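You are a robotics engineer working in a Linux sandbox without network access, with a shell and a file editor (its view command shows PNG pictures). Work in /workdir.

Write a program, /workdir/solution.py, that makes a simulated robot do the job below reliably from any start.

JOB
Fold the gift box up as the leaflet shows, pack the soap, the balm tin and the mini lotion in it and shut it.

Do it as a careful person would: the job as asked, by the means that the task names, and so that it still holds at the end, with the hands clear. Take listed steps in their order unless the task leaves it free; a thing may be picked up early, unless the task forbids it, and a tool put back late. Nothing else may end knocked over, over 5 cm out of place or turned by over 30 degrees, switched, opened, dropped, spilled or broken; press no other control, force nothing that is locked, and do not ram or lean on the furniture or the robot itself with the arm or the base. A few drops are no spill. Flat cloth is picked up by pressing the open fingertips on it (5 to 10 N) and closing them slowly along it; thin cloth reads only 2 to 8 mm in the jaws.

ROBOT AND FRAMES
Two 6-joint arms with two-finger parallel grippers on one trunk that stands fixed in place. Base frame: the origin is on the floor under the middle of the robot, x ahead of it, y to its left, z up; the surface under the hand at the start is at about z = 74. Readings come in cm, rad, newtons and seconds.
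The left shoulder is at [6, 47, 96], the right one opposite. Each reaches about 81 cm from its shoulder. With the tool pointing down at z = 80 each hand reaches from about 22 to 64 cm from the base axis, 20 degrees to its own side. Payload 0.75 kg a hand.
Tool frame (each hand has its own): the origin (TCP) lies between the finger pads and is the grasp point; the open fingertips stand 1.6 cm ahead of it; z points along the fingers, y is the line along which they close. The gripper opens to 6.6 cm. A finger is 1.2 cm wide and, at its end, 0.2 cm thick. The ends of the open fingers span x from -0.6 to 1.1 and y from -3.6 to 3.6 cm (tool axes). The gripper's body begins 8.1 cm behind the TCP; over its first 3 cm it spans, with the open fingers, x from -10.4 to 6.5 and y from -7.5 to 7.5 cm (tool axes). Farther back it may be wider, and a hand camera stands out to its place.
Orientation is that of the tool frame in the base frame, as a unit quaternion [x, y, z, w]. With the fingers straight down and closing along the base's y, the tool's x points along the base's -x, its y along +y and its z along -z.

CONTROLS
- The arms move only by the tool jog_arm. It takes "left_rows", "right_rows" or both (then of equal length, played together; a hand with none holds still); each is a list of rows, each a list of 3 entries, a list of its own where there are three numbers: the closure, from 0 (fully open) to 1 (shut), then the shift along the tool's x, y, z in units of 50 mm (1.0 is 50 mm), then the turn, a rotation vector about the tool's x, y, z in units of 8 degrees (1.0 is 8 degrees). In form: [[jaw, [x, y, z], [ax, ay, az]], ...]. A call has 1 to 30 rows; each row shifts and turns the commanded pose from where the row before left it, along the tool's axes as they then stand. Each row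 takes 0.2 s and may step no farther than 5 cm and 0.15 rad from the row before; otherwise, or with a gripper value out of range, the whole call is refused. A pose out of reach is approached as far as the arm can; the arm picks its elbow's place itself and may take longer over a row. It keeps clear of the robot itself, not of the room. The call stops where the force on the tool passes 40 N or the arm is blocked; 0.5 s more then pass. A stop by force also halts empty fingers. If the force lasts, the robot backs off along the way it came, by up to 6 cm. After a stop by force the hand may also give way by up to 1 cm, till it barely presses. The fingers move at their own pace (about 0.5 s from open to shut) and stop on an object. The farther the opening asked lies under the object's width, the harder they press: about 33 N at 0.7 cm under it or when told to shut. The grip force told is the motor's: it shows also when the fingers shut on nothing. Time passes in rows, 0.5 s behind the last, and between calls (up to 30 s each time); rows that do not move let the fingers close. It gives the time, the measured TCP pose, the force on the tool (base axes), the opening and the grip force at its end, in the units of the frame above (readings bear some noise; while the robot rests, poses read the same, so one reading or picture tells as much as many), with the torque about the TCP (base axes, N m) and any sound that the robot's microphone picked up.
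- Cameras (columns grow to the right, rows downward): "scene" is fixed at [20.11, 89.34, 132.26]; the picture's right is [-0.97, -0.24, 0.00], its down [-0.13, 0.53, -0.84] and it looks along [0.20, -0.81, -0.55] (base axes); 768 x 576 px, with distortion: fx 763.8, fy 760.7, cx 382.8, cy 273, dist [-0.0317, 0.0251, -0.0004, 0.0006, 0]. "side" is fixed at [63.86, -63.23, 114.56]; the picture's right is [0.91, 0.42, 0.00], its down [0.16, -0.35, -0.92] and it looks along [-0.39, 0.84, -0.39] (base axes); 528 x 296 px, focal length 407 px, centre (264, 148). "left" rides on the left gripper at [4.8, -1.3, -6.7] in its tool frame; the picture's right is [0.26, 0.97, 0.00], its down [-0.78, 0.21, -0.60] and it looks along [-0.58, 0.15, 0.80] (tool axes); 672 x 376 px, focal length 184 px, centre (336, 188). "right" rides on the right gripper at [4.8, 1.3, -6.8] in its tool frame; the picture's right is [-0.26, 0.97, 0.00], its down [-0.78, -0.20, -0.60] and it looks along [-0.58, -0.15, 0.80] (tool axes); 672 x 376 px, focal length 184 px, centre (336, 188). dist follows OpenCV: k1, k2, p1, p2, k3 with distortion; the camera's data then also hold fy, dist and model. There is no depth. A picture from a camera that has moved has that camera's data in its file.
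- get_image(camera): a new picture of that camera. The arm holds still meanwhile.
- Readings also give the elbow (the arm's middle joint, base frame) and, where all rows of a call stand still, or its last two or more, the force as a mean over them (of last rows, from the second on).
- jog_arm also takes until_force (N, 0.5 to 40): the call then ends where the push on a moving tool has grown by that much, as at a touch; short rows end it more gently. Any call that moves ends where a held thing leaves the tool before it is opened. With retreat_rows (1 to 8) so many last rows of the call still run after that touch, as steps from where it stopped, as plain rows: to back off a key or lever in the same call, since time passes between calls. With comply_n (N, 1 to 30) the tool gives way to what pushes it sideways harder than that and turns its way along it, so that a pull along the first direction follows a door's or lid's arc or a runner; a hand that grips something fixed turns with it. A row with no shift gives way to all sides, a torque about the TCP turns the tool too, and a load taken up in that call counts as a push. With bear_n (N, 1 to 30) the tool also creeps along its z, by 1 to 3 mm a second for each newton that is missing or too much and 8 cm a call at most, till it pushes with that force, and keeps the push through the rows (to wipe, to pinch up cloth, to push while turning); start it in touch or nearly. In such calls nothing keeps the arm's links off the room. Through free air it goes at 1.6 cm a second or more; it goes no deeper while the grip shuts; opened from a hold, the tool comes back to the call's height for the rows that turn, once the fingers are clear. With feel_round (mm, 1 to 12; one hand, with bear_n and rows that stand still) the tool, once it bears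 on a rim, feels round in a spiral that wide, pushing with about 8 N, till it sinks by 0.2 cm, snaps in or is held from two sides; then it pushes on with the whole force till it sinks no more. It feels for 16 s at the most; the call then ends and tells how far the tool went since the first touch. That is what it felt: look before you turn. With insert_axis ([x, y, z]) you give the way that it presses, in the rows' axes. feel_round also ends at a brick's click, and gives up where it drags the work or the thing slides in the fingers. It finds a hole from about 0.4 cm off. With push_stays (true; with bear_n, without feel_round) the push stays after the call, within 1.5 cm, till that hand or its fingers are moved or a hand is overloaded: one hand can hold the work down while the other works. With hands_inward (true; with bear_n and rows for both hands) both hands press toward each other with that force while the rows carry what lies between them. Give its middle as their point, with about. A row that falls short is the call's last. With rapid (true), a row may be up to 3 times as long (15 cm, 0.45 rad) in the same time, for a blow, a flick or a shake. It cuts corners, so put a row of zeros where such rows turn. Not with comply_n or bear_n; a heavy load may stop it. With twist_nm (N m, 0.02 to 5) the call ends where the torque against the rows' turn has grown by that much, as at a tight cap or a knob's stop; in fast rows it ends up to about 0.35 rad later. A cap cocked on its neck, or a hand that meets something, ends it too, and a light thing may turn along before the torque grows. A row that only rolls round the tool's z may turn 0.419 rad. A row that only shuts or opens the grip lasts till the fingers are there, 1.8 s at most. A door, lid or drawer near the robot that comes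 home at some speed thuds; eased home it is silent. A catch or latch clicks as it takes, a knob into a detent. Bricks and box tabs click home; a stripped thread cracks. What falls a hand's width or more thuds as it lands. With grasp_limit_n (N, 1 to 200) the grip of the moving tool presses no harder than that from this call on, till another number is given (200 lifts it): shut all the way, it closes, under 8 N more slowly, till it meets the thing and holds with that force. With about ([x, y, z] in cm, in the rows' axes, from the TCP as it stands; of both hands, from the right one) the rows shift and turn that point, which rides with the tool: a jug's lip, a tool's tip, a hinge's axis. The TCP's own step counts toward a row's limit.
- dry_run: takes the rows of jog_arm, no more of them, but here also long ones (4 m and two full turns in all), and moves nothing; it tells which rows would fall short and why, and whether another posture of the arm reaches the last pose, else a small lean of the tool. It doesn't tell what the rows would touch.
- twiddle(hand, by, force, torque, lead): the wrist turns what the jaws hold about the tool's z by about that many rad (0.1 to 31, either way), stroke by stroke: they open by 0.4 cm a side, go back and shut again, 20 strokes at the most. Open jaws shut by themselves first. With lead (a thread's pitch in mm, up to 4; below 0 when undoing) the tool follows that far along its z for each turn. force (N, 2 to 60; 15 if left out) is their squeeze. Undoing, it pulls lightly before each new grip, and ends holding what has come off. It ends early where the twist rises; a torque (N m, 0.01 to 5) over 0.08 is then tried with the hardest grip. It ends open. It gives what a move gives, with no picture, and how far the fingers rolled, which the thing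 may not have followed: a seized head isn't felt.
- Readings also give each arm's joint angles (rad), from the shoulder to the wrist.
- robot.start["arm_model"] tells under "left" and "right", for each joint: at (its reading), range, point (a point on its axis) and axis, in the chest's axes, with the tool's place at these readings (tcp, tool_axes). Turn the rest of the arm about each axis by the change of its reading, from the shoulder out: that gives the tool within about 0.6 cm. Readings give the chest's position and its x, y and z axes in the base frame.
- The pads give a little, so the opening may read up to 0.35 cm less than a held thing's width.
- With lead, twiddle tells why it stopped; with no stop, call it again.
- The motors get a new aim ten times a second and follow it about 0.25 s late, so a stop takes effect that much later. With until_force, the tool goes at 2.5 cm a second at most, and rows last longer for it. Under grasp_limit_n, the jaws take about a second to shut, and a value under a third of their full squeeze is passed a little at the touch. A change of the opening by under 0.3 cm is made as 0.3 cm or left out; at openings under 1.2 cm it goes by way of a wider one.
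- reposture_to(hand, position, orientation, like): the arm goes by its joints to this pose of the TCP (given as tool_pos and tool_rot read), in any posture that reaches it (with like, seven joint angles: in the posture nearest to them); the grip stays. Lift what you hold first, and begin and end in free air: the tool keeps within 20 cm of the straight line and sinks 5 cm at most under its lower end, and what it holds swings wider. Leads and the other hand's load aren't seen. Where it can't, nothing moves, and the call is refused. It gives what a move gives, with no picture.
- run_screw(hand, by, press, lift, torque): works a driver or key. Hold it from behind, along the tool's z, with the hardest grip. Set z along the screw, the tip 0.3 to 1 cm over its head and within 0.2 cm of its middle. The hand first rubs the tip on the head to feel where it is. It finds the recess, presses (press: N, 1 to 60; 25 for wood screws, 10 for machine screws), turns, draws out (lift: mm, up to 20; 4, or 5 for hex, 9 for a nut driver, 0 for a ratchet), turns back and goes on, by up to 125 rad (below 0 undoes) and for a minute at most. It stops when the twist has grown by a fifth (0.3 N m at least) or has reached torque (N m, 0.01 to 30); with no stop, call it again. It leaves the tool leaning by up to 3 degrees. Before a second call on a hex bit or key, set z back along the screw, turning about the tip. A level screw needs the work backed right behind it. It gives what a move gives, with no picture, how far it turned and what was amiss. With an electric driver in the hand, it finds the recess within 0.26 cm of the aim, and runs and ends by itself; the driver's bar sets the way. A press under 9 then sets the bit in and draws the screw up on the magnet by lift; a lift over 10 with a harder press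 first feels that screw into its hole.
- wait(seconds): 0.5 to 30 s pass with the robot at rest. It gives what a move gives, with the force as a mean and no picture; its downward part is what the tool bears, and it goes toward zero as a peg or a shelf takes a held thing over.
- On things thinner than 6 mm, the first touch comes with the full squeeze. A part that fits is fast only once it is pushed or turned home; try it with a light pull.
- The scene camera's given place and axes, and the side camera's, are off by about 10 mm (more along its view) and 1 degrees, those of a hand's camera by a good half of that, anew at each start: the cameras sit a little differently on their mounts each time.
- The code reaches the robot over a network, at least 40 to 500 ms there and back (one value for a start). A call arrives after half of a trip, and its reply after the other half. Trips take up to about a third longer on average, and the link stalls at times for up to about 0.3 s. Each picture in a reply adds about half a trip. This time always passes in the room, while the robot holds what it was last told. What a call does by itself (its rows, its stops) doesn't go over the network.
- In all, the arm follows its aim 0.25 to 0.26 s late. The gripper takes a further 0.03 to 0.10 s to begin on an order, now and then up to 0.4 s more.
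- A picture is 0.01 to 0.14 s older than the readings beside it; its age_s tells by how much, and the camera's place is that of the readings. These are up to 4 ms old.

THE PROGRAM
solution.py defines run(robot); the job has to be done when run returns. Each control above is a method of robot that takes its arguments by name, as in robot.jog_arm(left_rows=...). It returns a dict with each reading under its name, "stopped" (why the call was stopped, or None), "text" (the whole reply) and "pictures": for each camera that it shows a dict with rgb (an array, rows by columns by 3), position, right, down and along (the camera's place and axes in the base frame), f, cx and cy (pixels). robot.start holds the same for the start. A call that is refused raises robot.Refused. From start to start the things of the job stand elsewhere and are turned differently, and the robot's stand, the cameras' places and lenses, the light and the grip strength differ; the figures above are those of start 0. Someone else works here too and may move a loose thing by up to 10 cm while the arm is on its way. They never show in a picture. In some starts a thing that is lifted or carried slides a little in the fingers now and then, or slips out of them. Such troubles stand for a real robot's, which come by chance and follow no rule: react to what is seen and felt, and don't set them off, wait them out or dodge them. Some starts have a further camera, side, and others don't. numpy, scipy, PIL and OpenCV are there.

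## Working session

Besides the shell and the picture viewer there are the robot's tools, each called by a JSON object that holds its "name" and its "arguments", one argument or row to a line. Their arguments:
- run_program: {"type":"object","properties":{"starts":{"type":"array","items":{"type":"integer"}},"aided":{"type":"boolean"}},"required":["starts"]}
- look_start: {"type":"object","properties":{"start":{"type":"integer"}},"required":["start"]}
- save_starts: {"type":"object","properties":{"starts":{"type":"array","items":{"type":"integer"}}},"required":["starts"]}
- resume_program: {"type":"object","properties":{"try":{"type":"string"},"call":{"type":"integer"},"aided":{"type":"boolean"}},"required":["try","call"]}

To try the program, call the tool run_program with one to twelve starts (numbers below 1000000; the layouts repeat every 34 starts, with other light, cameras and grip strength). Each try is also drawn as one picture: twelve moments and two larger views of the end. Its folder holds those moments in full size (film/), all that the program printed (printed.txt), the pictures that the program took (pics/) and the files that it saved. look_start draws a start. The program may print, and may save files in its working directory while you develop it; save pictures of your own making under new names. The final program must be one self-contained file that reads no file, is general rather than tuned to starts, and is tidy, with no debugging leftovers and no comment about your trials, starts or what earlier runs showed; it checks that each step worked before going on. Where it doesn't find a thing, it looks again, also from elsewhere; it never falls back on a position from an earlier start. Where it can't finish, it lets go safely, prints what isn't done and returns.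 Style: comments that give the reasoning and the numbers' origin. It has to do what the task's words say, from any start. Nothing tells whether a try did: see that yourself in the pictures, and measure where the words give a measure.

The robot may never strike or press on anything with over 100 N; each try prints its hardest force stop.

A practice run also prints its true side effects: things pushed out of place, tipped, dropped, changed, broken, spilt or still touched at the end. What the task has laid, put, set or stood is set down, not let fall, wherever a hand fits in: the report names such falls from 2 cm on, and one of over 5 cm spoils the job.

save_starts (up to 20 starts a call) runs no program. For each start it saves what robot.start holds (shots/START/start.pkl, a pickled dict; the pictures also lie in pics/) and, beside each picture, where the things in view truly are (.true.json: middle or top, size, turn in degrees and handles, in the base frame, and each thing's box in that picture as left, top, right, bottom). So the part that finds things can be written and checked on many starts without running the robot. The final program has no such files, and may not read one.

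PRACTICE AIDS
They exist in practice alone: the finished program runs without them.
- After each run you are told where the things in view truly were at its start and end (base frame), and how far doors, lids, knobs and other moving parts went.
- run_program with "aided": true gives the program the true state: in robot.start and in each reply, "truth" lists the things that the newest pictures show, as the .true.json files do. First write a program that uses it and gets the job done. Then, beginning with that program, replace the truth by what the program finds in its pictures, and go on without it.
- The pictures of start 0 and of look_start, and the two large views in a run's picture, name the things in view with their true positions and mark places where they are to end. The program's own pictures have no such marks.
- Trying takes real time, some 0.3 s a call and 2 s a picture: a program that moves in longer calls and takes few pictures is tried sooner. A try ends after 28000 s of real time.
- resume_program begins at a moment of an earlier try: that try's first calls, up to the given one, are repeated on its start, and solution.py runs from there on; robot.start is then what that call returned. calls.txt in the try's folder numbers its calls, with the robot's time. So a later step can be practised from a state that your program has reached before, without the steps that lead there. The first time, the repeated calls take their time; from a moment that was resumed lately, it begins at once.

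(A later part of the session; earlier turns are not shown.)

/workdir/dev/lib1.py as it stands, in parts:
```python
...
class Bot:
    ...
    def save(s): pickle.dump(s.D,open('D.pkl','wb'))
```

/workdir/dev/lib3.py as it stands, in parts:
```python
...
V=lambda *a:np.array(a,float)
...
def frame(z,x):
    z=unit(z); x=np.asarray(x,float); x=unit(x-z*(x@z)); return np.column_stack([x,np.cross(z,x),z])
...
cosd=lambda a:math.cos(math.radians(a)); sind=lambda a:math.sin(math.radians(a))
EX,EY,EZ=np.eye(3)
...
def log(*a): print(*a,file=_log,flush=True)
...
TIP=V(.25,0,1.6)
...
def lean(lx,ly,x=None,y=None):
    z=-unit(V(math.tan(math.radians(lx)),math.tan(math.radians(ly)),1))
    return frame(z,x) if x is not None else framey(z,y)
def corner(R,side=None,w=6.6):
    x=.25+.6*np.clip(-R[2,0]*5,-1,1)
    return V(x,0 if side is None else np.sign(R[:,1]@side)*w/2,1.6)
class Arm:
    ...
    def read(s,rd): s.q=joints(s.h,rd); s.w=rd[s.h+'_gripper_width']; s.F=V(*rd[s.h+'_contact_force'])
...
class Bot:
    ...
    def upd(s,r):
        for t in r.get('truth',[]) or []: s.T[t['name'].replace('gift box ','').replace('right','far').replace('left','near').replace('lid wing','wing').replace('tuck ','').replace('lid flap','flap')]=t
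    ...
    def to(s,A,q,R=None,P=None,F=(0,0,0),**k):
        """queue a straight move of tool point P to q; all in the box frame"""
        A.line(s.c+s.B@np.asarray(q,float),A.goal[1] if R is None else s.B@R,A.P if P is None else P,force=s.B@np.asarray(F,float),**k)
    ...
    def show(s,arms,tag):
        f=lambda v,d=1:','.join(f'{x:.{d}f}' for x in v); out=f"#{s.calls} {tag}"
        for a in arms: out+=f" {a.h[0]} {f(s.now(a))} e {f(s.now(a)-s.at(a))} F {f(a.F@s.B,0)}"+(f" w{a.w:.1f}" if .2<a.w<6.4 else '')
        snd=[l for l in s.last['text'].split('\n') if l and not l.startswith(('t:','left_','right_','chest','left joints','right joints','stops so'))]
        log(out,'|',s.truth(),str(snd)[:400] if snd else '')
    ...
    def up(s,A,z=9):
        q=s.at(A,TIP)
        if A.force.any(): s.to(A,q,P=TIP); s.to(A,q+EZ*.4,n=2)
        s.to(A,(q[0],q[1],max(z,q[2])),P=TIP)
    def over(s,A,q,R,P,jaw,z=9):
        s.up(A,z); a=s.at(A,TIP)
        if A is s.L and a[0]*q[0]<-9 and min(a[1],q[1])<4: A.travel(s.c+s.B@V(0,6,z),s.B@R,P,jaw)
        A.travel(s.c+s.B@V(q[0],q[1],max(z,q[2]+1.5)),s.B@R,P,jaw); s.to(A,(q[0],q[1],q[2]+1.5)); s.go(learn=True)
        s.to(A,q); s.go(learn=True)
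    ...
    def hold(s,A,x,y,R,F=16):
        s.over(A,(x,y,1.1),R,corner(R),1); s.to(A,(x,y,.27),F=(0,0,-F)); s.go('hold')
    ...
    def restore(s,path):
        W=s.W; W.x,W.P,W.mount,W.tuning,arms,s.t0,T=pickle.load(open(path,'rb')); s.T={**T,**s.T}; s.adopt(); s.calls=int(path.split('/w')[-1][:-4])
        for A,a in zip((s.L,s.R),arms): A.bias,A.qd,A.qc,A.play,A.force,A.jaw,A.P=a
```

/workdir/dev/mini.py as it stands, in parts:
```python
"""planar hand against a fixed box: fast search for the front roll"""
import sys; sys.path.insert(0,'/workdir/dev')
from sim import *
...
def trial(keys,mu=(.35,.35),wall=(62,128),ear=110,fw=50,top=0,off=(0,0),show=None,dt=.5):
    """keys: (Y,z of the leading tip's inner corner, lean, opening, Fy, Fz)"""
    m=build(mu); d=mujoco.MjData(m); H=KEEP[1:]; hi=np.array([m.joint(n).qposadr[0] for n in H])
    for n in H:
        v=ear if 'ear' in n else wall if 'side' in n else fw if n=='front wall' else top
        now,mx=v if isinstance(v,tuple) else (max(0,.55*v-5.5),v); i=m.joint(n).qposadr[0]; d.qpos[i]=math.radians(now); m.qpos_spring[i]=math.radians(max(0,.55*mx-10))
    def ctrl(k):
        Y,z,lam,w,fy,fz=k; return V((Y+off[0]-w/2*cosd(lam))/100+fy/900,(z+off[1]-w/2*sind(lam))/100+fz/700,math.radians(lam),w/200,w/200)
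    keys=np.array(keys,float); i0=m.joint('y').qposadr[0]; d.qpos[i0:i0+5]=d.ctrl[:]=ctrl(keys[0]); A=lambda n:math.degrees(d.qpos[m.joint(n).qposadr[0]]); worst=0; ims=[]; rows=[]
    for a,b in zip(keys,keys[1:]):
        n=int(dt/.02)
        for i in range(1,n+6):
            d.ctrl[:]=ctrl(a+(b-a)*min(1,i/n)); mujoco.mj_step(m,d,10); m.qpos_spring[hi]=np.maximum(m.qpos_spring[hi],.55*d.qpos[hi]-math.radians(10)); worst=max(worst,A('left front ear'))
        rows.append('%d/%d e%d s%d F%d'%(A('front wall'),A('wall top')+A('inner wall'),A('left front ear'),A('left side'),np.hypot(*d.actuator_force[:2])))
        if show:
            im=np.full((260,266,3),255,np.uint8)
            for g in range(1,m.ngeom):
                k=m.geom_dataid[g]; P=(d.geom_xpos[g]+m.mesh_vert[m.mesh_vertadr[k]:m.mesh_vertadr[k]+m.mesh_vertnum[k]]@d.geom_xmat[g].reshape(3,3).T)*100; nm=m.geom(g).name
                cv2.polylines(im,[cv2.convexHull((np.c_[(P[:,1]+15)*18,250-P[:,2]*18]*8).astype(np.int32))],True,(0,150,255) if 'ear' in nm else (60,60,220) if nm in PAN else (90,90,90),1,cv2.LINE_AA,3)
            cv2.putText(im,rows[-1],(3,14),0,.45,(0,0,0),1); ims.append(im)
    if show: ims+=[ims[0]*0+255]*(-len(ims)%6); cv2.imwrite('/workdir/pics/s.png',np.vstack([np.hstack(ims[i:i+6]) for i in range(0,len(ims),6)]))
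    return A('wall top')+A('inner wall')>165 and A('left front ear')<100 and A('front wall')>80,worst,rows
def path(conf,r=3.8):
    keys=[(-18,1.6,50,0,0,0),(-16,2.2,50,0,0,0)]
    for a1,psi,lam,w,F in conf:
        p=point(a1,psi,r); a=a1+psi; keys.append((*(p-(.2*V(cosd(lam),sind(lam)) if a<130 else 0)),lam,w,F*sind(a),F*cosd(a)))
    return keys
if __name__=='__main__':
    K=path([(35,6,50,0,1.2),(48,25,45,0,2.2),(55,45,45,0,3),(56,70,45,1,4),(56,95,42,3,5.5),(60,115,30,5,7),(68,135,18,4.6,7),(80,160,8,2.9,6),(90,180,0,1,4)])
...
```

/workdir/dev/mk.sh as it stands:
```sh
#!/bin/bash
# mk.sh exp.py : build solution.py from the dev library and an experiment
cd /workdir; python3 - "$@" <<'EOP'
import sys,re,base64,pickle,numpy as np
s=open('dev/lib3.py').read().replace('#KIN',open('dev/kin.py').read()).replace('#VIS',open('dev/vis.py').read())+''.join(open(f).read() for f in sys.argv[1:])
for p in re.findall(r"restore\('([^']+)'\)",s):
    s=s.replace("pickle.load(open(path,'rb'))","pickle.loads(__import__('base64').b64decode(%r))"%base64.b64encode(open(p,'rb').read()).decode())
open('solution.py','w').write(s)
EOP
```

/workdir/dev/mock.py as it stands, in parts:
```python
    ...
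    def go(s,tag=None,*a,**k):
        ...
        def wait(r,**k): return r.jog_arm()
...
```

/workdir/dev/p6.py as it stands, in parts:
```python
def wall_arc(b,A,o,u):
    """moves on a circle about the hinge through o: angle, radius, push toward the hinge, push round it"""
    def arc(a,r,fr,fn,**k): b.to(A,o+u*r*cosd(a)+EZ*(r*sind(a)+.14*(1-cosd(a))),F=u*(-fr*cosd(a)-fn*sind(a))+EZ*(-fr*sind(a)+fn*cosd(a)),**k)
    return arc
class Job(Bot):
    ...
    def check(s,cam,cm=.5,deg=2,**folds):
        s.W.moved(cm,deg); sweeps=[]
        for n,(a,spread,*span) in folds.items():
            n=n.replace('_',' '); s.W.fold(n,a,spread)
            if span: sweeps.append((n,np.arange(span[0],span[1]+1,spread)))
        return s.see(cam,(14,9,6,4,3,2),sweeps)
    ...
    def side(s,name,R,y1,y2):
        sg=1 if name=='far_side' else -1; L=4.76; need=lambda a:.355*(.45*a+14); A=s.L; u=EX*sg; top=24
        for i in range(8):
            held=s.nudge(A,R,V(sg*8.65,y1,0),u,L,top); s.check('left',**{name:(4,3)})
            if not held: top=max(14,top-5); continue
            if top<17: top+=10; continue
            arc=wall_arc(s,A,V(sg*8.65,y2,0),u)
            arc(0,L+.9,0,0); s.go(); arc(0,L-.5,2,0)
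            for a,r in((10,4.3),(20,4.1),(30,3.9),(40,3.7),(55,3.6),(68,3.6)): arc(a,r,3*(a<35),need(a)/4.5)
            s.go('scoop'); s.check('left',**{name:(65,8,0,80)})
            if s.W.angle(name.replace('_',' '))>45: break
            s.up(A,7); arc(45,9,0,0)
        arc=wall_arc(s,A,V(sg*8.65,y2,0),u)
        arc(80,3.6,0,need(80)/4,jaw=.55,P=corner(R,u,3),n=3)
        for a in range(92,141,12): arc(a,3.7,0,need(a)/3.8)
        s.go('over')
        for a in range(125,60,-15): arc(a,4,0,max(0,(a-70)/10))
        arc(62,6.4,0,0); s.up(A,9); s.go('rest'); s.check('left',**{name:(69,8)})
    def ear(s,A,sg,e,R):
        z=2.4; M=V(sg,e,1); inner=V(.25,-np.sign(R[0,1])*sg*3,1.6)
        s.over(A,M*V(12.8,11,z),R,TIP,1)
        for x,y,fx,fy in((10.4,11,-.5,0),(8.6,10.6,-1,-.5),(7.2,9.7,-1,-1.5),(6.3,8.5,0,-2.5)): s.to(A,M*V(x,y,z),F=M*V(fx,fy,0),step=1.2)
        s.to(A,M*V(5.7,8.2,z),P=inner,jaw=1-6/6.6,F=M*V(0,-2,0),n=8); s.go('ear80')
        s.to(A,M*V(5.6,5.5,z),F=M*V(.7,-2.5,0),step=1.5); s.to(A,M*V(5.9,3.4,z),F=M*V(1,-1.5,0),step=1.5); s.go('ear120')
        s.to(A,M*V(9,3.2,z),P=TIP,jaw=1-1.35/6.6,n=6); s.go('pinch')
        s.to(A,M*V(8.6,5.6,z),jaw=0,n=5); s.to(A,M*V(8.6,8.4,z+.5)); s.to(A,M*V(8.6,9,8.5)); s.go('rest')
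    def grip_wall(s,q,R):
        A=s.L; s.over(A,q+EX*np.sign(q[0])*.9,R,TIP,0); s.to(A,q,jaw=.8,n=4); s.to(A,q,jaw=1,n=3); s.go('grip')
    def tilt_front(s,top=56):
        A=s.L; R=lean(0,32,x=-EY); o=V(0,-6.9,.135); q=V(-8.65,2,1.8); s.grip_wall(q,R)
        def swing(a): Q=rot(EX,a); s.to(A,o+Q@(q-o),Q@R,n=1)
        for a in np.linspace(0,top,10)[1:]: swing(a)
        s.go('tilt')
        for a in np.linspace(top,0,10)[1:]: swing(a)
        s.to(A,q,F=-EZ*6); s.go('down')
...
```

```bash
cd /workdir
cat > dev/opt.py <<'E'
import sys; sys.path.insert(0,'/workdir/dev')
from mini import *
import multiprocessing as mp, time
def conds(seed,n):
    r=np.random.default_rng(seed); out=[]
    for i in range(n):
        mx=r.uniform(150,165); out.append(dict(mu=(r.uniform(.3,.9),r.uniform(.3,.55)),wall=(.55*mx-10+r.uniform(-4,4),mx),ear=r.uniform(150,175),fw=r.uniform(70,90),top=r.uniform(25,45),off=r.uniform(-.5,.5,2)))
    return out
def keys(x):
    k=x.reshape(-1,4)*V(1,1,10,1); k[:,2]=k[:,2].clip(0,48); k[:,3]=k[:,3].clip(0,6.4)
    return [(-15,k[0,1],k[0,2],k[0,3],0,0)]+[(*a,0,0) for a in k]+[(k[-1,0]-k[-1,3]/2+.35,k[-1,1],k[-1,2],-.8,0,0)]
def cost(x,C):
    tot=0
    for c in C:
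        ok,worst,rows=trial(keys(x),**c,dt=.4); a=[[float(v) for v in r.replace('/',' ').replace('e','').replace('s','').replace('F','').split()] for r in rows]; a=np.array(a); e=a[-1]
        tot+=(not ok)+min(2,max(0,176-e[1])/40+max(0,abs(90-e[0])-3)/30)+max(0,a[:,4].max()-9)/15+max(0,worst-98)/40+max(0,a[:,0].max()-94)/30
    k=x.reshape(-1,4); return tot/len(C)+.004*(np.diff(k,2,axis=0)**2).sum()+.05*((k[:,2]-k[:,2].clip(0,4.8))**2+(k[:,3]-k[:,3].clip(0,6.4))**2).sum()
def job(a): return cost(a[0],conds(a[1],5))
if __name__=='__main__':
    x=np.array([(-10.5,7.4,4.5,1),(-7.2,7.8,4.5,1),(-4.6,6.6,4,2),(-3.6,5.2,2.6,4.8),(-2.4,4,1.4,4.6),(-2.9,2.4,.5,3.9),(-4.3,1.2,0,2.6)],float).ravel()
    if len(sys.argv)>2: x=np.load('/tmp/x.npy')
    n=len(x); C=np.eye(n)*.3**2; rng=np.random.default_rng(0); t0=time.time(); g=0
    with mp.Pool(2) as P:
        while time.time()-t0<float(sys.argv[1]):
            X=rng.multivariate_normal(x,C,28); X[0]=x; f=np.array(P.map(job,[(a,g) for a in X])); i=np.argsort(f)[:8]; w=np.log(8.5)-np.log(np.arange(1,9)); w/=w.sum(); D=X[i]-x
            C=.88*C+.12*(D.T*w)@D; x=x+w@D; g+=1; np.save('/tmp/x.npy',x); print(g,round(f[0],2),round(f.min(),2),round(np.median(f),2),flush=True)
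    print(x.reshape(-1,4).round(2))
E
nohup python3 dev/opt.py 500 > /tmp/opt.log 2>&1 &
sleep 60; cat /tmp/opt.log
```

```text
1 4.22 2.48 4.01
2 3.48 1.33 3.7
3 0.63 0.53 1.47
4 0.78 0.4 1.49
5 0.35 0.34 0.69
6 0.25 0.2 0.32
7 0.34 0.34 0.74
8 1.02 0.25 1.09
9 0.24 0.24 0.41
```

```bash
cd /workdir; python3 - <<'E'
s=open('dev/p6.py').read()
old=s[s.index("        arc=wall_arc(s,A,V(sg*8.65,y2,0),u)\n        arc(80,3.6"):s.index("    def ear(")]
new='''        s.press(name,R,y2)
    def dwell(s,t): s.last=s.r.wait(seconds=t); s.calls+=1; s.upd(s.last); s.show([],'dwell')
    def press(s,name,R,y,F=12,t=20):
        sg=1 if name=='far_side' else -1; need=lambda a:.355*(.45*a+14); A=s.L; u=EX*sg; arc=wall_arc(s,A,V(sg*8.65,y,0),u)
        arc(80,3.8,0,need(80)/4,jaw=1,P=corner(R,u,0),n=4)
        for a in range(92,141,12): arc(a,3.9,0,need(a)/3.8)
        arc(142,3.9,0,F); s.go('over'); s.dwell(t)
        for a in(135,122,110,*range(103,65,-6)): arc(a,4,0,max(0,(a-85)/10),n=1)
        arc(62,6.4,0,0); s.up(A,9); s.go('rest'); s.check('left',**{name:(82,8)})
'''
s=s.replace(old,new).replace("M*V(9,3.2,z)","M*V(8.65,3.2,z)")
open('dev/p7.py','w').write(s)
E
cat > dev/e23.py <<'E'
def run(robot):
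    b=Job(robot); L,R=b.L,b.R; b.restore('runs/031_start33/w97.pkl')
    for n,sg,Rr,y in(('near_side',-1,lean(-9,30,x=-EY),2),('far_side',1,lean(12,25,x=-EY),1)):
        b.over(L,V(sg*11.6,y,3.3),Rr,corner(Rr,-EX*sg,0),1); b.press(n,Rr,y)
    for sg,e,lx,ly in((-1,1,-10,0),(1,1,15,10),(1,-1,-5,18),(-1,-1,-5,14)):
        b.ear(L,sg,e,lean(lx,ly,x=-EY)); n='far' if sg>0 else 'near'; b.check('left',**{n+'_side':(80,6),n+('_back' if e>0 else '_front')+'_ear':(88,8,0,100)})
    b.tilt_front(); b.check('right',front_wall=(2,6))
E
dev/mk.sh dev/p7.py dev/e23.py; python3 dev/mock.py 33; rm -f w*.pkl; tail -3 /tmp/opt.log
```

```text
33 114 None {'lleaf': 1.3}
33 115 ear80 {'lleaf': 1.9}
33 127 ear80 {'gg': 1.8} 1/16 [ -4. -13.  16.]
14 0.15 0.12 0.25
15 0.13 0.11 0.24
16 0.14 0.1 0.17
```

{"name": "resume_program", "arguments": {
  "try": "runs/031_start33",
  "call": 97,
  "aided": true
}}

```text
start 33: the program ran to its end; ended at 277 s after 46 calls; force stops 1, the hardest at 40 N; side effects: none; picture: runs/035_start33/film.png
truly, at the start (base frame, cm): gift box middle [36.6, 10.9, 74.1], turned -13.0 degrees; soap middle [41.5, -20.7, 75.9], turned 107.0 degrees; gift box inside top [36.7, 11.1, 74.3], turned -13.0 degrees; balm tin middle [50.0, -18.1, 75.8], turned 91.0 degrees; mini lotion middle [58.8, -17.5, 75.9], turned -174.0 degrees; gift box front wall middle [34.5, 1.8, 74.1], turned to -0.0 degrees (shut 90.0, open 0.0); gift box left side middle [25.9, 13.5, 74.1], turned to 0.0 degrees (shut 90.0, open 0.0); gift box wall top middle [33.8, -0.8, 74.1], turned to -0.0 degrees (shut 90.0, open 0.0); gift box back wall middle [38.8, 20.0, 74.1], turned to -0.0 degrees (shut 90.0, open 0.0); gift box left front ear middle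 [23.7, 4.2, 74.1], turned to -0.0 degrees (shut 90.0, open 0.0); gift box inner wall middle [33.2, -3.5, 74.1], turned to 0.0 degrees (shut 90.0, open 0.0); gift box left back ear middle [28.0, 22.5, 74.1], turned to 0.0 degrees (shut 90.0, open 0.0); gift box right side middle [47.4, 8.4, 74.1], turned to 0.0 degrees (shut 90.0, open 0.0); gift box right front ear middle [45.2, -0.9, 74.1], turned to -0.0 degrees (shut 90.0, open 0.0); gift box right back ear middle [49.5, 17.4, 74.1], turned to 0.0 degrees (shut 90.0, open 0.0); gift box lid middle [40.8, 28.5, 74.1], turned to -0.0 degrees (shut 90.0, open 0.0)
truly, at the end (base frame, cm): gift box middle [35.8, 23.3, 74.1], turned 3.0 degrees; soap middle [41.5, -20.7, 75.9], turned 107.0 degrees; gift box inside top [35.8, 23.5, 74.3], turned 3.0 degrees; balm tin middle [50.0, -18.1, 75.8], turned 91.0 degrees; mini lotion middle [58.8, -17.5, 75.9], turned -174.0 degrees; gift box inner wall middle [36.5, 8.6, 74.2], turned to -0.1 degrees (shut 90.0, open 0.0); gift box left side middle [26.8, 22.9, 76.6], turned to 83.3 degrees (shut 90.0, open 0.0); gift box wall top middle [36.4, 11.3, 74.2], turned to -0.1 degrees (shut 90.0, open 0.0); gift box back wall middle [35.3, 32.6, 74.2], turned to 0.0 degrees (shut 90.0, open 0.0); gift box right front ear middle [45.0, 14.3, 76.5], turned to 1.5 degrees (shut 90.0, open 0.0); gift box front wall middle [36.2, 14.0, 74.2], turned to 0.1 degrees (shut 90.0, open 0.0); gift box left back ear middle [26.5, 32.1, 76.5], turned to 3.0 degrees (shut 90.0, open 0.0); gift box right side middle [44.6, 23.8, 76.6], turned to 84.6 degrees (shut 90.0, open 0.0); gift box right back ear middle [42.5, 32.3, 76.7], turned to 39.0 degrees (shut 90.0, open 0.0); gift box left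 front ear middle [26.8, 13.4, 76.5], turned to -10.4 degrees (shut 90.0, open 0.0); gift box lid middle [34.9, 41.4, 74.2], turned to -0.0 degrees (shut 90.0, open 0.0)
truly, parts that move: gift box front wall turns from 90 (shut) to 0 (open) degrees: -0 at the start, -0.5 to 1.1 on the way, 0.1 at the end; gift box left side turns from 90 (shut) to 0 (open) degrees: 0 at the start, 0 to 146.1 on the way, 83.3 at the end; gift box wall top turns from 90 (shut) to 0 (open) degrees: -0 at the start, -0.6 to 0.2 on the way, -0.1 at the end; gift box back wall turns from 90 (shut) to 0 (open) degrees: -0 at the start, -4.1 to 0.1 on the way, 0 at the end; gift box left front ear turns from 90 (shut) to 0 (open) degrees: -0 at the start, -22.8 to -0 on the way, -10.4 at the end; gift box inner wall turns from 90 (shut) to 0 (open) degrees: 0 at the start, -0.1 to 0.9 on the way, -0.1 at the end; gift box left back ear turns from 90 (shut) to 0 (open) degrees: 0 at the start, -23.1 to 15.2 on the way, 3 at the end; gift box right side turns from 90 (shut) to 0 (open) degrees: 0 at the start, 0 to 141.5 on the way, 84.6 at the end
```

```bash
cd /workdir; cat $(dev/L)/log.txt; tail -9 /tmp/opt.log
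```

```text
#100 over l -5.3,2.2,2.7 e 0.3,0.2,0.0 F -12,5,17 | 0.1,0.0,0.4 fs=70 nbe=-5 nfe=-5 ns=141 
#101 dwell | 0.3,0.0,-0.6 fs=70 nbe=-23 nfe=-23 ns=146 
#102 rest l -11.5,1.3,9.1 e 0.2,-0.1,0.1 F 0,2,-2 | 0.3,0.0,-0.6 fs=70 nbe=-10 nfe=-10 ns=87 
#103 see left n140 0.94 fs=74 ns=77 | 0.1,0.1,-0.3 fs=70 nbe=-10 nfe=-10 ns=87
#106 over l 5.7,0.7,2.7 e 0.1,-0.3,0.1 F 11,-2,4 | -0.1,0.2,0.7 fbe=-3 ffe=-3 fs=139 nbe=-10 nfe=-10 ns=87 
#107 dwell | -0.2,0.2,0.7 fbe=-11 ffe=-11 fs=142 nbe=-10 nfe=-10 ns=87 
#108 rest l 12.0,0.4,9.2 e 0.3,-0.1,0.2 F 0,0,-2 | -0.2,0.2,0.7 fs=84 nbe=-10 nfe=-10 ns=87 
#109 see left n0 0.65 fs=82 ns=77 | -0.2,0.2,0.7 fs=84 nbe=-10 nfe=-10 ns=87
#112 ear80 l -5.5,8.5,2.5 e 0.2,0.3,0.1 F 0,1,-2 w6.0 | 1.7,-0.1,-5.3 T1 bw=-4 fs=84 l=3 nbe=15 nfe=-10 ns=109 
#113 ear120 l -6.1,3.6,2.2 e -0.2,0.2,-0.2 F -3,4,1 w6.0 | 1.7,-0.1,-5.3 fs=84 nbe=3 nfe=-10 ns=113 
#114 pinch l -8.7,3.1,2.5 e -0.0,-0.1,0.1 F -1,0,-2 w1.3 | 1.7,-0.1,-5.3 fs=84 nbe=3 nfe=-10 ns=87 
#115 rest l -8.6,9.0,8.5 e -0.0,-0.0,-0.0 F 0,-1,-2 | 1.9,-0.1,-6.3 fs=84 nbe=3 nfe=-10 ns=87 
#116 see left n0 0.65 fs=82 ns=80 nbe=96 | 1.9,-0.1,-6.3 fs=84 nbe=3 nfe=-10 ns=87
#119 ear80 l 5.3,7.4,2.4 e -0.4,-0.8,-0.0 F -5,1,0 w6.0 | 1.9,-0.1,-6.3 fbe=39 fs=85 nbe=3 nfe=-10 ns=87 
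#120 ear120 l 6.3,3.9,2.4 e 0.4,0.5,0.0 F -0,4,0 w6.0 | 2.4,-0.2,-7.3 T1 fbe=39 fs=80 nbe=3 nfe=-10 ns=87 
#121 pinch l 9.3,3.8,1.7 e 0.6,0.6,-0.7 F 1,-0,-1 w4.5 | 1.9,-0.1,-6.3 fbe=39 fs=85 nbe=3 nfe=-10 ns=87 ['stopped in row 2 (right hand): the force on the tool passed its limit at 40 N (the readings are from after the stop); the commanded pose is now the measured one']
#122 rest l 8.9,8.5,9.5 e 0.3,-0.5,1.0 F -0,1,-2 | 0.9,-0.2,-5.3 fbe=39 fs=85 nbe=3 nfe=-10 ns=87 
#123 see left n111 0.97 fs=82 ns=89 nbe=96 | 0.2,-0.3,0.5 fbe=39 fs=85 nbe=3 nfe=-10 ns=87
#126 ear80 l 5.9,-7.3,2.3 e 0.2,0.9,-0.1 F -4,2,2 w6.0 | -5.5,1.4,6.5 fbe=39 fs=89 nbe=3 nfe=-10 ns=87 
#127 ear120 l 6.3,-2.6,2.3 e 0.4,0.8,-0.1 F 5,-2,-2 w6.0 | -6.0,3.0,11.5 fbe=39 fs=84 nbe=3 nfe=-10 ns=87 
#128 pinch l 8.8,-2.6,2.2 e 0.2,0.6,-0.2 F 6,-1,-2 w1.3 | -6.0,3.0,11.5 fbe=39 fs=84 nbe=3 nfe=-10 ns=87 
#129 rest l 8.7,-8.4,8.2 e 0.1,0.6,-0.3 F -0,-0,-1 | -6.6,2.9,10.5 fbe=39 fs=85 nbe=3 nfe=-10 ns=87 
#130 see left n0 0.97 fs=80 ffe=88 ns=89 nbe=96 | -6.6,2.9,10.5 fbe=39 fs=85 nbe=3 nfe=-10 ns=87
#133 ear80 l -5.1,-8.3,2.8 e 0.6,-0.1,0.4 F 3,-2,-2 w6.0 | -6.6,2.9,10.5 fbe=39 fs=85 nbe=3 nfe=-10 ns=83 
#134 ear120 l -5.6,-3.8,2.8 e 0.3,-0.4,0.4 F 2,-2,-1 w6.0 | -6.6,2.9,10.5 fbe=39 fs=85 nbe=3 nfe=-10 ns=83 
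#135 pinch l -8.0,-3.8,3.0 e 0.6,-0.6,0.6 F -0,1,-1 w1.3 | -6.6,2.9,10.5 fbe=39 fs=85 nbe=3 nfe=-10 ns=83 
#136 rest l -8.2,-9.4,9.0 e 0.4,-0.4,0.5 F 1,1,-2 | -6.6,2.9,10.5 fbe=39 fs=85 nbe=3 nfe=-10 ns=83 
#137 see left n0 0.97 fs=80 ffe=88 ns=80 nbe=96 | -6.6,2.9,10.5 fbe=39 fs=85 nbe=3 nfe=-10 ns=83
#140 grip l -8.5,2.0,2.1 e 0.1,-0.0,0.3 F -0,-0,2 | -6.6,2.9,10.5 fbe=39 fs=85 nbe=3 nfe=-10 ns=83 
#141 tilt l -8.3,-2.8,8.7 e 0.3,0.5,0.3 F -3,2,1 | -6.6,2.9,10.5 fbe=39 fs=85 nbe=3 nfe=-10 ns=83 
#142 down l -8.9,2.3,1.6 e -0.3,0.3,-0.2 F 1,-1,0 | -6.6,2.9,10.5 fbe=39 fs=85 nbe=3 nfe=-10 ns=83 
#143 see right n0 0.97 fs=80 ffe=88 ns=80 nbe=96 | -6.6,2.9,10.5 fbe=39 fs=85 nbe=3 nfe=-10 ns=83
18 0.59 0.23 0.59
19 0.13 0.13 0.2
20 0.32 0.1 0.35
21 0.11 0.09 0.16
22 0.09 0.09 0.24
23 0.09 0.09 0.16
24 0.36 0.13 0.33
25 0.09 0.08 0.14
26 0.28 0.14 0.36
```

```bash
cd /workdir; python3 - <<'E'
s=open('dev/p7.py').read()
old=s[s.index("    def ear("):s.index("    def grip_wall(")]
new='''    def ear(s,sg,e,top=150,t=4,th=82):
        A=s.L; n=V(sg*cosd(th),0,sind(th)); o=V(sg*8.65,e*6.57,.135)+n*2.7
        def pose(a):
            d=e*EY*cosd(a)+V(-sg*sind(th),0,cosd(th))*sind(a); return o+d*4.5,frame(-n*cosd(11)+d*sind(11),sg*d)
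        q,R=pose(-3); s.over(A,q+n*3.3,R,TIP,.4); s.to(A,q); s.go(learn=True); s.to(A,q,jaw=1,n=3); s.go('grip')
        for a in np.linspace(0,top,22): s.to(A,*pose(a),n=1)
        s.go('turn'); s.dwell(t)
        for a in np.linspace(top,88,10)[1:]: s.to(A,*pose(a),n=1)
        s.go('back'); q,R=pose(88); s.to(A,q,jaw=.65,n=3); s.to(A,q+n*3.5); s.up(A,9); s.go('rest')
'''
s=s.replace(old,new).replace("F=12,t=20","F=10.5,t=25").replace("s.check('left',**{name:(82,8)})","s.check('left',**{name:(82,8),name[:-4]+'front_ear':(-4,5),name[:-4]+'back_ear':(-4,5)})")
open('dev/p7.py','w').write(s)
E
cat > dev/e24.py <<'E'
def run(robot):
    b=Job(robot); L,R=b.L,b.R; b.restore('runs/035_start33/w109.pkl')
    b.hold(R,5,-14.5,lean(0,-40,x=-EY),18)
    b.check('left',near_side=(85,4),far_side=(85,4),near_front_ear=(-5,5),near_back_ear=(-5,5))
    for sg,e in((1,1),(-1,1),(-1,-1),(1,-1)):
        if (sg,e)==(1,-1): b.hold(R,0,-14.5,lean(-5,-40,x=-EY),18)
        b.ear(sg,e); n='far' if sg>0 else 'near'; b.check('left',**{n+'_side':(80,6),n+('_back' if e>0 else '_front')+'_ear':(85,8,0,100)})
    b.tilt_front(); b.check('right',front_wall=(2,6))
E
dev/mk.sh dev/p7.py dev/e24.py; python3 dev/mock.py 33 -v; rm -f w*.pkl; tail -9 /tmp/opt.log
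```

```text
33 109 None {'rq4': 2.8, 'rtab': 2.4}
33 110 None {'rtab': 3.7}
33 111 hold {'rtab': 2.9}
33 120 rest {'lq4': 3.9}
33 121 None {'lq4': 3.9}
33 123 None {'lq4': 3.7}
33 124 grip {'lq4': 3.7}
33 125 turn {'lq4': 1.8}
33 127 back {'lq4': 1.8}
33 128 rest {'lq4': 2.3}
33 129 None {'lq4': 3.3}
33 130 None {'lq4': 3.7}
33 131 None {'lq4': 3.2}
33 132 grip {'lq4': 3.2}
33 133 turn {'lq4': 3.0, 'gg': 1.8} 10/22 [  3. -13.  17.]
33 135 back {'lq4': 3.6, 'gg': 3.6} 8/9 [  3. -13.  16.]
33 136 rest {'lq4': 3.6, 'gg': 3.6} 1/6 [  3. -13.  16.]
33 137 None {'rq4': 3.0, 'rtab': 2.9, 'gg': 1.7} 15/16 [ -4. -13.  19.]
33 138 None {'rq4': 2.9, 'rtab': 3.6, 'gg': 1.6} 0/1 [ -4. -14.  19.]
33 139 hold {'rq4': 2.9, 'rtab': 2.7, 'gg': 1.6} 0/4 [ -4. -14.  19.]
33 140 None {'lext': 1.3, 'lq4': 3.9, 'gg': 1.7} 0/24 [ -4. -15.  19.]
33 141 None {'lext': 1.6, 'gg': 3.0} 0/1 [  1. -13.  17.]
33 142 None {'lext': 1.9, 'gg': 2.7} 0/2 [  1. -13.  16.]
33 143 grip {'lext': 2.2, 'gg': 2.8} 0/3 [  1. -13.  17.]
33 144 turn {'lext': 2.2, 'lq4': 3.2, 'gg': 2.4} 16/22 [  1. -13.  17.]
33 146 back {'lext': 2.4, 'lq4': 3.2, 'gg': 2.4} 4/9 [  1. -13.  17.]
33 147 rest {'lext': 1.5, 'lq4': 2.5, 'gg': 3.7} 4/6 [  1. -13.  17.]
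33 148 None {'lext': 1.5, 'lq4': 2.5}
33 149 None {'lq4': 3.1}
33 150 grip {'lq4': 3.1}
33 151 tilt {'lq4': 3.0, 'gg': 2.0} 8/9 [ -1. -13.  16.]
33 152 down {'lq4': 3.0, 'gg': 3.0} 0/11 [ -4. -13.  16.]
34 0.09 0.09 0.49
35 0.17 0.09 0.22
36 0.8 0.13 0.86
37 0.23 0.11 0.26
38 0.08 0.08 0.13
39 0.08 0.07 0.1
40 0.1 0.06 0.11
41 0.13 0.07 0.17
42 0.09 0.07 0.64
```

```bash
cd /workdir; sed -i "/(sg,e)==(1,-1)/d; s/b.hold(R,5,-14.5,lean(0,-40,x=-EY),18)/b.hold(R,3,-15.3,lean(-3,-42,x=-EY),18)/" dev/e24.py; dev/mk.sh dev/p7.py dev/e24.py; python3 dev/mock.py 33; rm -f w*.pkl
```

```text
33 125 turn {'lq4': 1.8}
33 127 back {'lq4': 1.8}
33 133 turn {'gg': 0.3} 8/22 [ -0. -15.  17.]
33 137 None {'lext': 1.3, 'gg': 1.7} 23/24 [  4. -14.  17.]
33 138 None {'lext': 1.6, 'gg': 1.4} 0/1 [  4. -14.  17.]
33 139 None {'lext': 1.9, 'gg': 1.4} 0/2 [  3. -14.  17.]
33 140 grip {'gg': 1.7} 0/3 [  3. -14.  17.]
33 141 turn {'gg': 0.9} 14/22 [  4. -14.  17.]
33 143 back {'gg': 0.8} 7/9 [  4. -14.  17.]
33 144 rest {'lext': 1.5, 'gg': 1.0} 3/6 [  4. -15.  16.]
33 145 None {'lext': 1.5, 'gg': 1.8} 0/23 [  4. -15.  18.]
```

{"name": "resume_program", "arguments": {
  "try": "runs/035_start33",
  "call": 109,
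  "aided": true
}}

```text
start 33: the program ran to its end; ended at 319 s after 46 calls; force stops 0; side effects: gift inner is still touched; gift left side is still touched; picture: runs/036_start33/film.png
truly, at the start (base frame, cm): gift box middle [36.6, 10.9, 74.1], turned -13.0 degrees; soap middle [41.5, -20.7, 75.9], turned 107.0 degrees; gift box inside top [36.7, 11.1, 74.3], turned -13.0 degrees; balm tin middle [50.0, -18.1, 75.8], turned 91.0 degrees; mini lotion middle [58.8, -17.5, 75.9], turned -174.0 degrees; gift box front wall middle [34.5, 1.8, 74.1], turned to -0.0 degrees (shut 90.0, open 0.0); gift box left side middle [25.9, 13.5, 74.1], turned to 0.0 degrees (shut 90.0, open 0.0); gift box wall top middle [33.8, -0.8, 74.1], turned to -0.0 degrees (shut 90.0, open 0.0); gift box back wall middle [38.8, 20.0, 74.1], turned to -0.0 degrees (shut 90.0, open 0.0); gift box left front ear middle [23.7, 4.2, 74.1], turned to -0.0 degrees (shut 90.0, open 0.0); gift box inner wall middle [33.2, -3.5, 74.1], turned to 0.0 degrees (shut 90.0, open 0.0); gift box left back ear middle [28.0, 22.5, 74.1], turned to 0.0 degrees (shut 90.0, open 0.0); gift box right side middle [47.4, 8.4, 74.1], turned to 0.0 degrees (shut 90.0, open 0.0); gift box right front ear middle [45.2, -0.9, 74.1], turned to -0.0 degrees (shut 90.0, open 0.0); gift box right back ear middle [49.5, 17.4, 74.1], turned to 0.0 degrees (shut 90.0, open 0.0); gift box lid middle [40.8, 28.5, 74.1], turned to -0.0 degrees (shut 90.0, open 0.0)
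truly, at the end (base frame, cm): gift box middle [41.8, 20.9, 74.1], turned -2.0 degrees; soap middle [41.5, -20.7, 75.9], turned 107.0 degrees; gift box inside top [41.8, 21.1, 74.3], turned -2.0 degrees; balm tin middle [50.0, -18.1, 75.8], turned 91.0 degrees; mini lotion middle [58.8, -17.5, 75.9], turned -174.0 degrees; gift box left side middle [33.2, 21.2, 76.6], turned to 90.2 degrees (shut 90.0, open 0.0); gift box inner wall middle [41.4, 6.1, 74.1], turned to 0.3 degrees (shut 90.0, open 0.0); gift box left back ear middle [36.1, 28.2, 76.5], turned to 78.7 degrees (shut 90.0, open 0.0); gift box wall top middle [41.4, 8.8, 74.1], turned to -0.3 degrees (shut 90.0, open 0.0); gift box front wall middle [41.5, 11.6, 74.2], turned to 0.0 degrees (shut 90.0, open 0.0); gift box right front ear middle [47.7, 13.9, 77.0], turned to 85.1 degrees (shut 90.0, open 0.0); gift box left front ear middle [35.9, 14.3, 76.5], turned to 86.6 degrees (shut 90.0, open 0.0); gift box back wall middle [42.1, 30.2, 74.1], turned to 0.0 degrees (shut 90.0, open 0.0); gift box right back ear middle [48.4, 27.4, 76.9], turned to 86.6 degrees (shut 90.0, open 0.0); gift box left lid wing middle [32.4, 39.6, 74.2], turned to 0.1 degrees (shut 90.0, open 0.0); gift box right side middle [50.8, 20.6, 76.5], turned to 81.5 degrees (shut 90.0, open 0.0)
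truly, parts that move: gift box front wall turns from 90 (shut) to 0 (open) degrees: -0 at the start, -5.7 to 54 on the way, 0 at the end; gift box left side turns from 90 (shut) to 0 (open) degrees: 0 at the start, 0 to 146.1 on the way, 90.2 at the end; gift box wall top turns from 90 (shut) to 0 (open) degrees: -0 at the start, -0.6 to 2.3 on the way, -0.3 at the end; gift box back wall turns from 90 (shut) to 0 (open) degrees: -0 at the start, -1.1 to 0.2 on the way, 0 at the end; gift box left front ear turns from 90 (shut) to 0 (open) degrees: -0 at the start, -22.8 to 151 on the way, 86.6 at the end; gift box inner wall turns from 90 (shut) to 0 (open) degrees: 0 at the start, 0 to 3.8 on the way, 0.3 at the end; gift box left back ear turns from 90 (shut) to 0 (open) degrees: 0 at the start, -23.1 to 149.4 on the way, 78.7 at the end; gift box right side turns from 90 (shut) to 0 (open) degrees: 0 at the start, 0 to 141.5 on the way, 81.5 at the end
```

```bash
cd /workdir; cat $(dev/L)/log.txt; tail -8 /tmp/opt.log
```

```text
#112 hold r 2.8,-15.3,0.2 e -0.2,0.0,-0.0 F -4,-7,24 | -0.2,0.3,0.7 fs=84 nbe=-10 nfe=-10 ns=87 
#113 see left n88 0.91 fs=85 ns=88 nfe=-9 nbe=-5 | -0.1,-0.1,-0.1 fs=84 nbe=-10 nfe=-10 ns=87
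#117 grip l 9.1,11.2,2.5 e -0.2,0.2,-0.3 F -1,1,1 | -0.2,-0.0,-0.1 fbe=-3 fs=82 nbe=-10 nfe=-10 ns=87 
#118 turn l 6.8,2.5,3.1 e -0.0,-0.2,-0.0 F -4,3,1 | 0.0,-0.0,-0.1 T1 fbe=150 fs=82 nbe=-10 nfe=-10 ns=87 
#119 dwell | 0.0,-0.0,-0.1 fbe=150 fs=82 nbe=-10 nfe=-10 ns=87 
#120 back l 4.5,6.7,3.3 e -0.0,-0.0,-0.1 F 3,-1,-3 | 0.0,-0.0,-0.1 fbe=89 fs=82 nbe=-10 nfe=-10 ns=87 
#121 rest l 5.0,6.6,8.8 e -0.1,-0.1,-0.2 F 1,0,-2 w2.3 | 0.0,-0.0,-0.1 fbe=87 fs=82 nbe=-10 nfe=-10 ns=87 
#122 see left n111 0.90 fs=84 fbe=96 ns=88 nfe=-9 nbe=-5 | -0.1,-0.1,0.2 fbe=87 fs=82 nbe=-10 nfe=-10 ns=87
#126 grip l -9.2,11.2,2.6 e 0.0,0.1,-0.2 F -2,1,1 | 0.0,-0.0,0.2 fbe=87 fs=82 nbe=-3 nfe=-10 ns=82 
#127 turn l -6.5,2.4,3.1 e 0.3,-0.2,-0.0 F 1,0,0 | 0.0,-0.0,0.2 fbe=87 fs=82 nbe=149 nfe=-10 ns=82 
#128 dwell | 0.0,-0.0,0.2 fbe=87 fs=82 nbe=149 nfe=-10 ns=82 
#129 back l -4.2,6.7,3.6 e 0.3,-0.0,0.2 F 4,-2,-4 | 0.0,-0.0,0.2 T1 fbe=87 fs=82 nbe=87 nfe=-10 ns=82 
#130 rest l -4.8,6.8,9.1 e 0.2,0.0,0.1 F -0,0,-3 w2.3 | 0.0,-0.0,0.2 fbe=87 fs=82 nbe=86 nfe=-10 ns=82 
#131 see left n147 0.82 fs=84 fbe=96 ns=81 nfe=-9 nbe=84 | 0.1,-0.1,0.3 fbe=87 fs=82 nbe=86 nfe=-10 ns=82
#135 grip l -9.2,-11.0,2.6 e 0.1,0.1,-0.2 F 0,-0,2 | 0.1,-0.1,0.3 fbe=87 fs=82 nbe=86 nfe=-4 ns=81 
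#136 turn l -6.8,-3.0,3.2 e 0.0,-0.4,0.1 F 3,-5,-4 | 0.2,-0.1,-0.7 fbe=87 fs=82 fw=-4 nbe=86 nfe=150 ns=81 
#137 dwell | 0.2,-0.1,-0.7 fbe=87 fs=82 fw=-4 iw=3 nbe=86 nfe=151 ns=81 
#138 back l -4.6,-6.7,3.2 e -0.0,-0.0,-0.2 F -2,2,0 | 0.2,-0.0,-0.7 fbe=87 fs=82 nbe=86 nfe=89 ns=81 
#139 rest l -4.9,-6.5,9.0 e 0.1,0.3,0.0 F 0,0,-2 w2.3 | 0.2,-0.0,-0.7 fbe=87 fs=82 nbe=86 nfe=87 ns=81 
#140 see left n136 0.83 fs=84 fbe=96 ns=78 nfe=88 nbe=84 | -0.2,0.2,-0.6 fbe=87 fs=82 nbe=86 nfe=87 ns=81
#144 grip l 9.1,-10.9,2.5 e -0.1,0.1,-0.3 F -2,4,1 | -0.2,0.2,-0.6 fbe=87 ffe=-3 fs=82 nbe=86 nfe=87 ns=81 
#145 turn l 6.7,-2.7,3.4 e -0.1,-0.0,0.3 F -2,1,-2 | -0.2,0.1,-0.6 T1 fbe=87 ffe=149 fs=82 fw=-4 iw=3 nbe=86 nfe=87 ns=81 
#146 dwell | -0.2,0.1,-0.6 T1 fbe=87 ffe=149 fs=82 fw=-4 iw=3 nbe=86 nfe=87 ns=81 
#147 back l 4.6,-6.7,3.7 e 0.0,0.0,0.3 F -5,3,-2 | -0.2,0.1,-0.6 fbe=87 ffe=88 fs=82 fw=-6 iw=4 nbe=86 nfe=87 ns=81 
#148 rest l 5.0,-6.8,8.9 e -0.1,-0.0,-0.1 F 0,-0,-2 w2.3 | -0.2,0.2,-0.6 fbe=87 ffe=86 fs=82 nbe=86 nfe=87 ns=81 
#149 see left n137 0.94 fs=83 ffe=89 fbe=96 ns=78 nfe=88 nbe=91 | -0.2,0.1,-0.3 fbe=87 ffe=86 fs=82 nbe=86 nfe=87 ns=81
#152 grip l -8.8,2.1,1.8 e -0.2,0.1,-0.0 F -2,1,2 | -0.2,0.1,-0.3 fbe=87 ffe=86 fs=82 nbe=79 nfe=87 ns=90 
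#153 tilt l -8.7,-3.0,8.4 e -0.1,0.3,-0.0 F -2,4,4 | -0.3,-2.8,-0.3 T54 fbe=87 ffe=85 fs=82 fw=54 nbe=79 nfe=88 ns=91 
#154 down l -8.8,2.1,1.8 e -0.1,0.1,0.0 F -0,-2,7 | -0.2,0.1,-0.3 fbe=87 ffe=85 fs=82 nbe=79 nfe=87 ns=90 
#155 see right n47 0.76 fs=83 ffe=89 fbe=96 ns=78 nfe=89 nbe=91 | -0.3,-0.2,0.5 fbe=87 ffe=85 fs=82 nbe=79 nfe=87 ns=90
53 0.06 0.06 0.08
54 0.35 0.07 0.36
55 0.88 0.75 0.88
56 1.32 0.09 0.92
57 0.08 0.07 0.1
58 0.48 0.07 0.13
59 0.07 0.07 0.09
60 0.59 0.13 0.44
```

```bash
cd /workdir; sleep 20; tail -9 /tmp/opt.log; cat > /tmp/t.py <<'E'
import sys; sys.path.insert(0,'/workdir/dev')
from opt import *
x=np.load('/tmp/x.npy'); K=keys(x)
print(trial(K,mu=(.35,.35),wall=(82,160),ear=168,fw=80,top=35,show=1,dt=.4))
bad=0
for c in conds(999,80):
    ok,w,rows=trial(K,**c,dt=.4)
    if not ok: bad+=1; print(np.round(c['mu'],2),np.round(c['off'],2),int(c['ear']),rows[2:])
print(bad)
E
python3 /tmp/t.py
```

```text
57 0.08 0.07 0.1
58 0.48 0.07 0.13
59 0.07 0.07 0.09
60 0.59 0.13 0.44
61 1.33 0.07 0.73
62 0.27 0.09 0.27
63 0.71 0.07 0.76
64 0.16 0.09 0.15
65 0.29 0.07 0.15
(True, 89.8083430418363, ['52/27 e86 s81 F2', '71/41 e86 s81 F2', '80/56 e87 s80 F3', '79/85 e87 s80 F5', '77/116 e88 s86 F6', '82/133 e88 s88 F6', '86/155 e89 s88 F7', '89/181 e89 s87 F4'])
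[0.73 0.39] [ 0.46 -0.45] 171 ['88/51 e92 s76 F4', '89/79 e95 s79 F6', '87/113 e92 s84 F7', '86/134 e88 s85 F7', '85/142 e88 s86 F8', '87/157 e89 s87 F3']
1
```

View /workdir/pics/s.png

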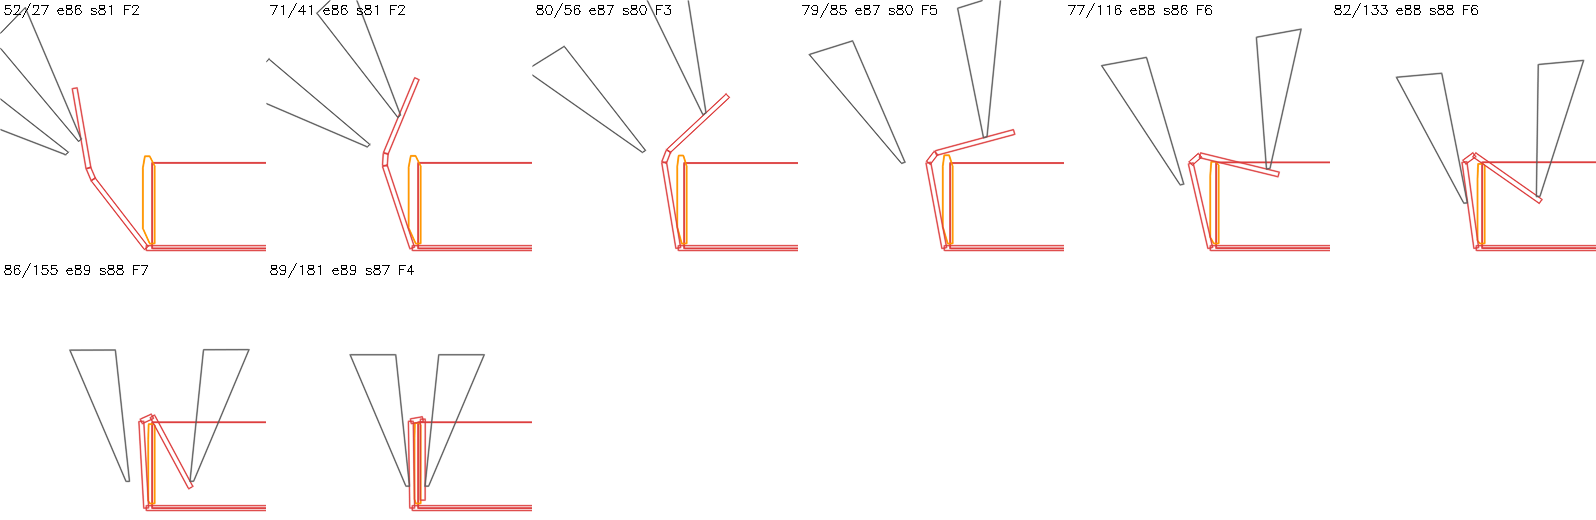

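```bash
cd /workdir; pkill -f opt.py; python3 - <<'E'
import numpy as np
x=np.load('/tmp/x.npy').reshape(-1,4); print(x.round(2))
x=np.vstack([[-14.2,4.3,4.5,1.2],x]); x[5:,0]-=.1; np.save('/tmp/x.npy',x.ravel())
s=open('dev/opt.py').read()
s=s.replace("fw=r.uniform(70,90),top=r.uniform(25,45)","fw=r.uniform(58,80),top=0").replace("[(-15,k[0,1],k[0,2],k[0,3],0,0)]","[(-18.5,3.6,k[0,2],k[0,3],0,0)]").replace("np.eye(n)*.3**2","np.eye(n)*.15**2").replace("conds(a[1],5)","conds(a[1],6)").replace("mx=r.uniform(150,165)","mx=r.uniform(152,165)").replace("ear=r.uniform(150,175)","ear=r.uniform(155,175)")
open('dev/opt.py','w').write(s)
E
python3 dev/opt.py 330 c | tail -14; sed -i 's/fw=80,top=35/fw=68,top=0/' /tmp/t.py; python3 /tmp/t.py
```

```text
[[-10.51   6.09   4.59   0.74]
 [ -7.33   7.5    4.44   1.91]
 [ -5.19   7.22   3.3    3.62]
 [ -4.41   5.7    1.71   4.38]
 [ -3.7    3.68   0.93   4.3 ]
 [ -3.74   2.24   0.52   3.86]
 [ -5.15   1.3   -0.1    3.15]]
40 0.07 0.06 0.08
41 0.08 0.06 0.07
42 0.96 0.06 0.91
43 0.06 0.06 0.07
44 0.34 0.09 0.54
45 0.48 0.08 0.15
[[-14.15   3.78   4.81   0.75]
 [-10.42   6.14   4.86   1.06]
 [ -7.19   7.39   4.54   2.19]
 [ -5.05   7.68   3.31   3.58]
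 [ -4.28   5.72   2.21   4.41]
 [ -4.27   3.84   1.25   4.83]
 [ -4.28   2.51   0.51   4.36]
 [ -5.2    1.12   0.62   3.75]]
(True, 89.8277652056371, ['34/3 e86 s81 F1', '54/17 e86 s81 F2', '79/24 e87 s80 F3', '88/38 e89 s80 F3', '85/75 e88 s80 F5', '84/108 e88 s83 F7', '80/129 e88 s88 F8', '85/154 e88 s87 F7', '88/181 e89 s87 F3'])
[0.46 0.55] [0.07 0.13] 167 ['79/25 e86 s77 F3', '87/38 e89 s78 F3', '85/73 e88 s79 F5', '85/102 e88 s81 F8', '86/122 e88 s83 F10', '87/138 e88 s83 F16', '88/161 e89 s84 F12']
1
```

```bash
cd /workdir; sed -i "s/rows.append('%d\/%d e%d s%d F%d'/trial.F.append(d.actuator_force[:2].copy()); rows.append('%d\/%d e%d s%d F%d'/; s/worst=0; ims=\[\]; rows=\[\]/worst=0; ims=[]; rows=[]; trial.F=[]/" dev/mini.py; cat > /tmp/t2.py <<'E'
import sys; sys.path.insert(0,'/workdir/dev')
from opt import *
x=np.load('/tmp/x.npy'); K=keys(x); F=[]
for c in conds(5,20):
    c['off']=(0,0); c['mu']=(.4,c['mu'][1]); trial(K,**c,dt=.4); F.append(trial.F)
F=np.median(F,0)
for k,f in zip(K[1:],F): print((round(k[0]-f[0]/9,1),round(k[1]-f[1]/7,1),round(k[2]),round(k[3],1),round(f[0],1),round(f[1],1)))
E
python3 /tmp/t2.py | sed 's/np.float64//g' | tr -d '()'
```

```text
-14.3, 3.8, 48, 0.8, 1.2, 0.1
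-10.7, 6.0, 48, 1.1, 2.4, 1.1
-7.6, 7.3, 45, 2.2, 3.5, 0.7
-5.4, 7.8, 33, 3.6, 3.4, -0.9
-4.5, 6.5, 22, 4.4, 1.7, -5.2
-4.3, 4.9, 13, 4.8, 0.4, -7.7
-4.0, 3.5, 5, 4.4, -2.8, -7.2
-4.5, 1.8, 6, 3.8, -6.1, -4.5
-7.0, 1.1, 6, -0.8, 2.7, 0.4
```

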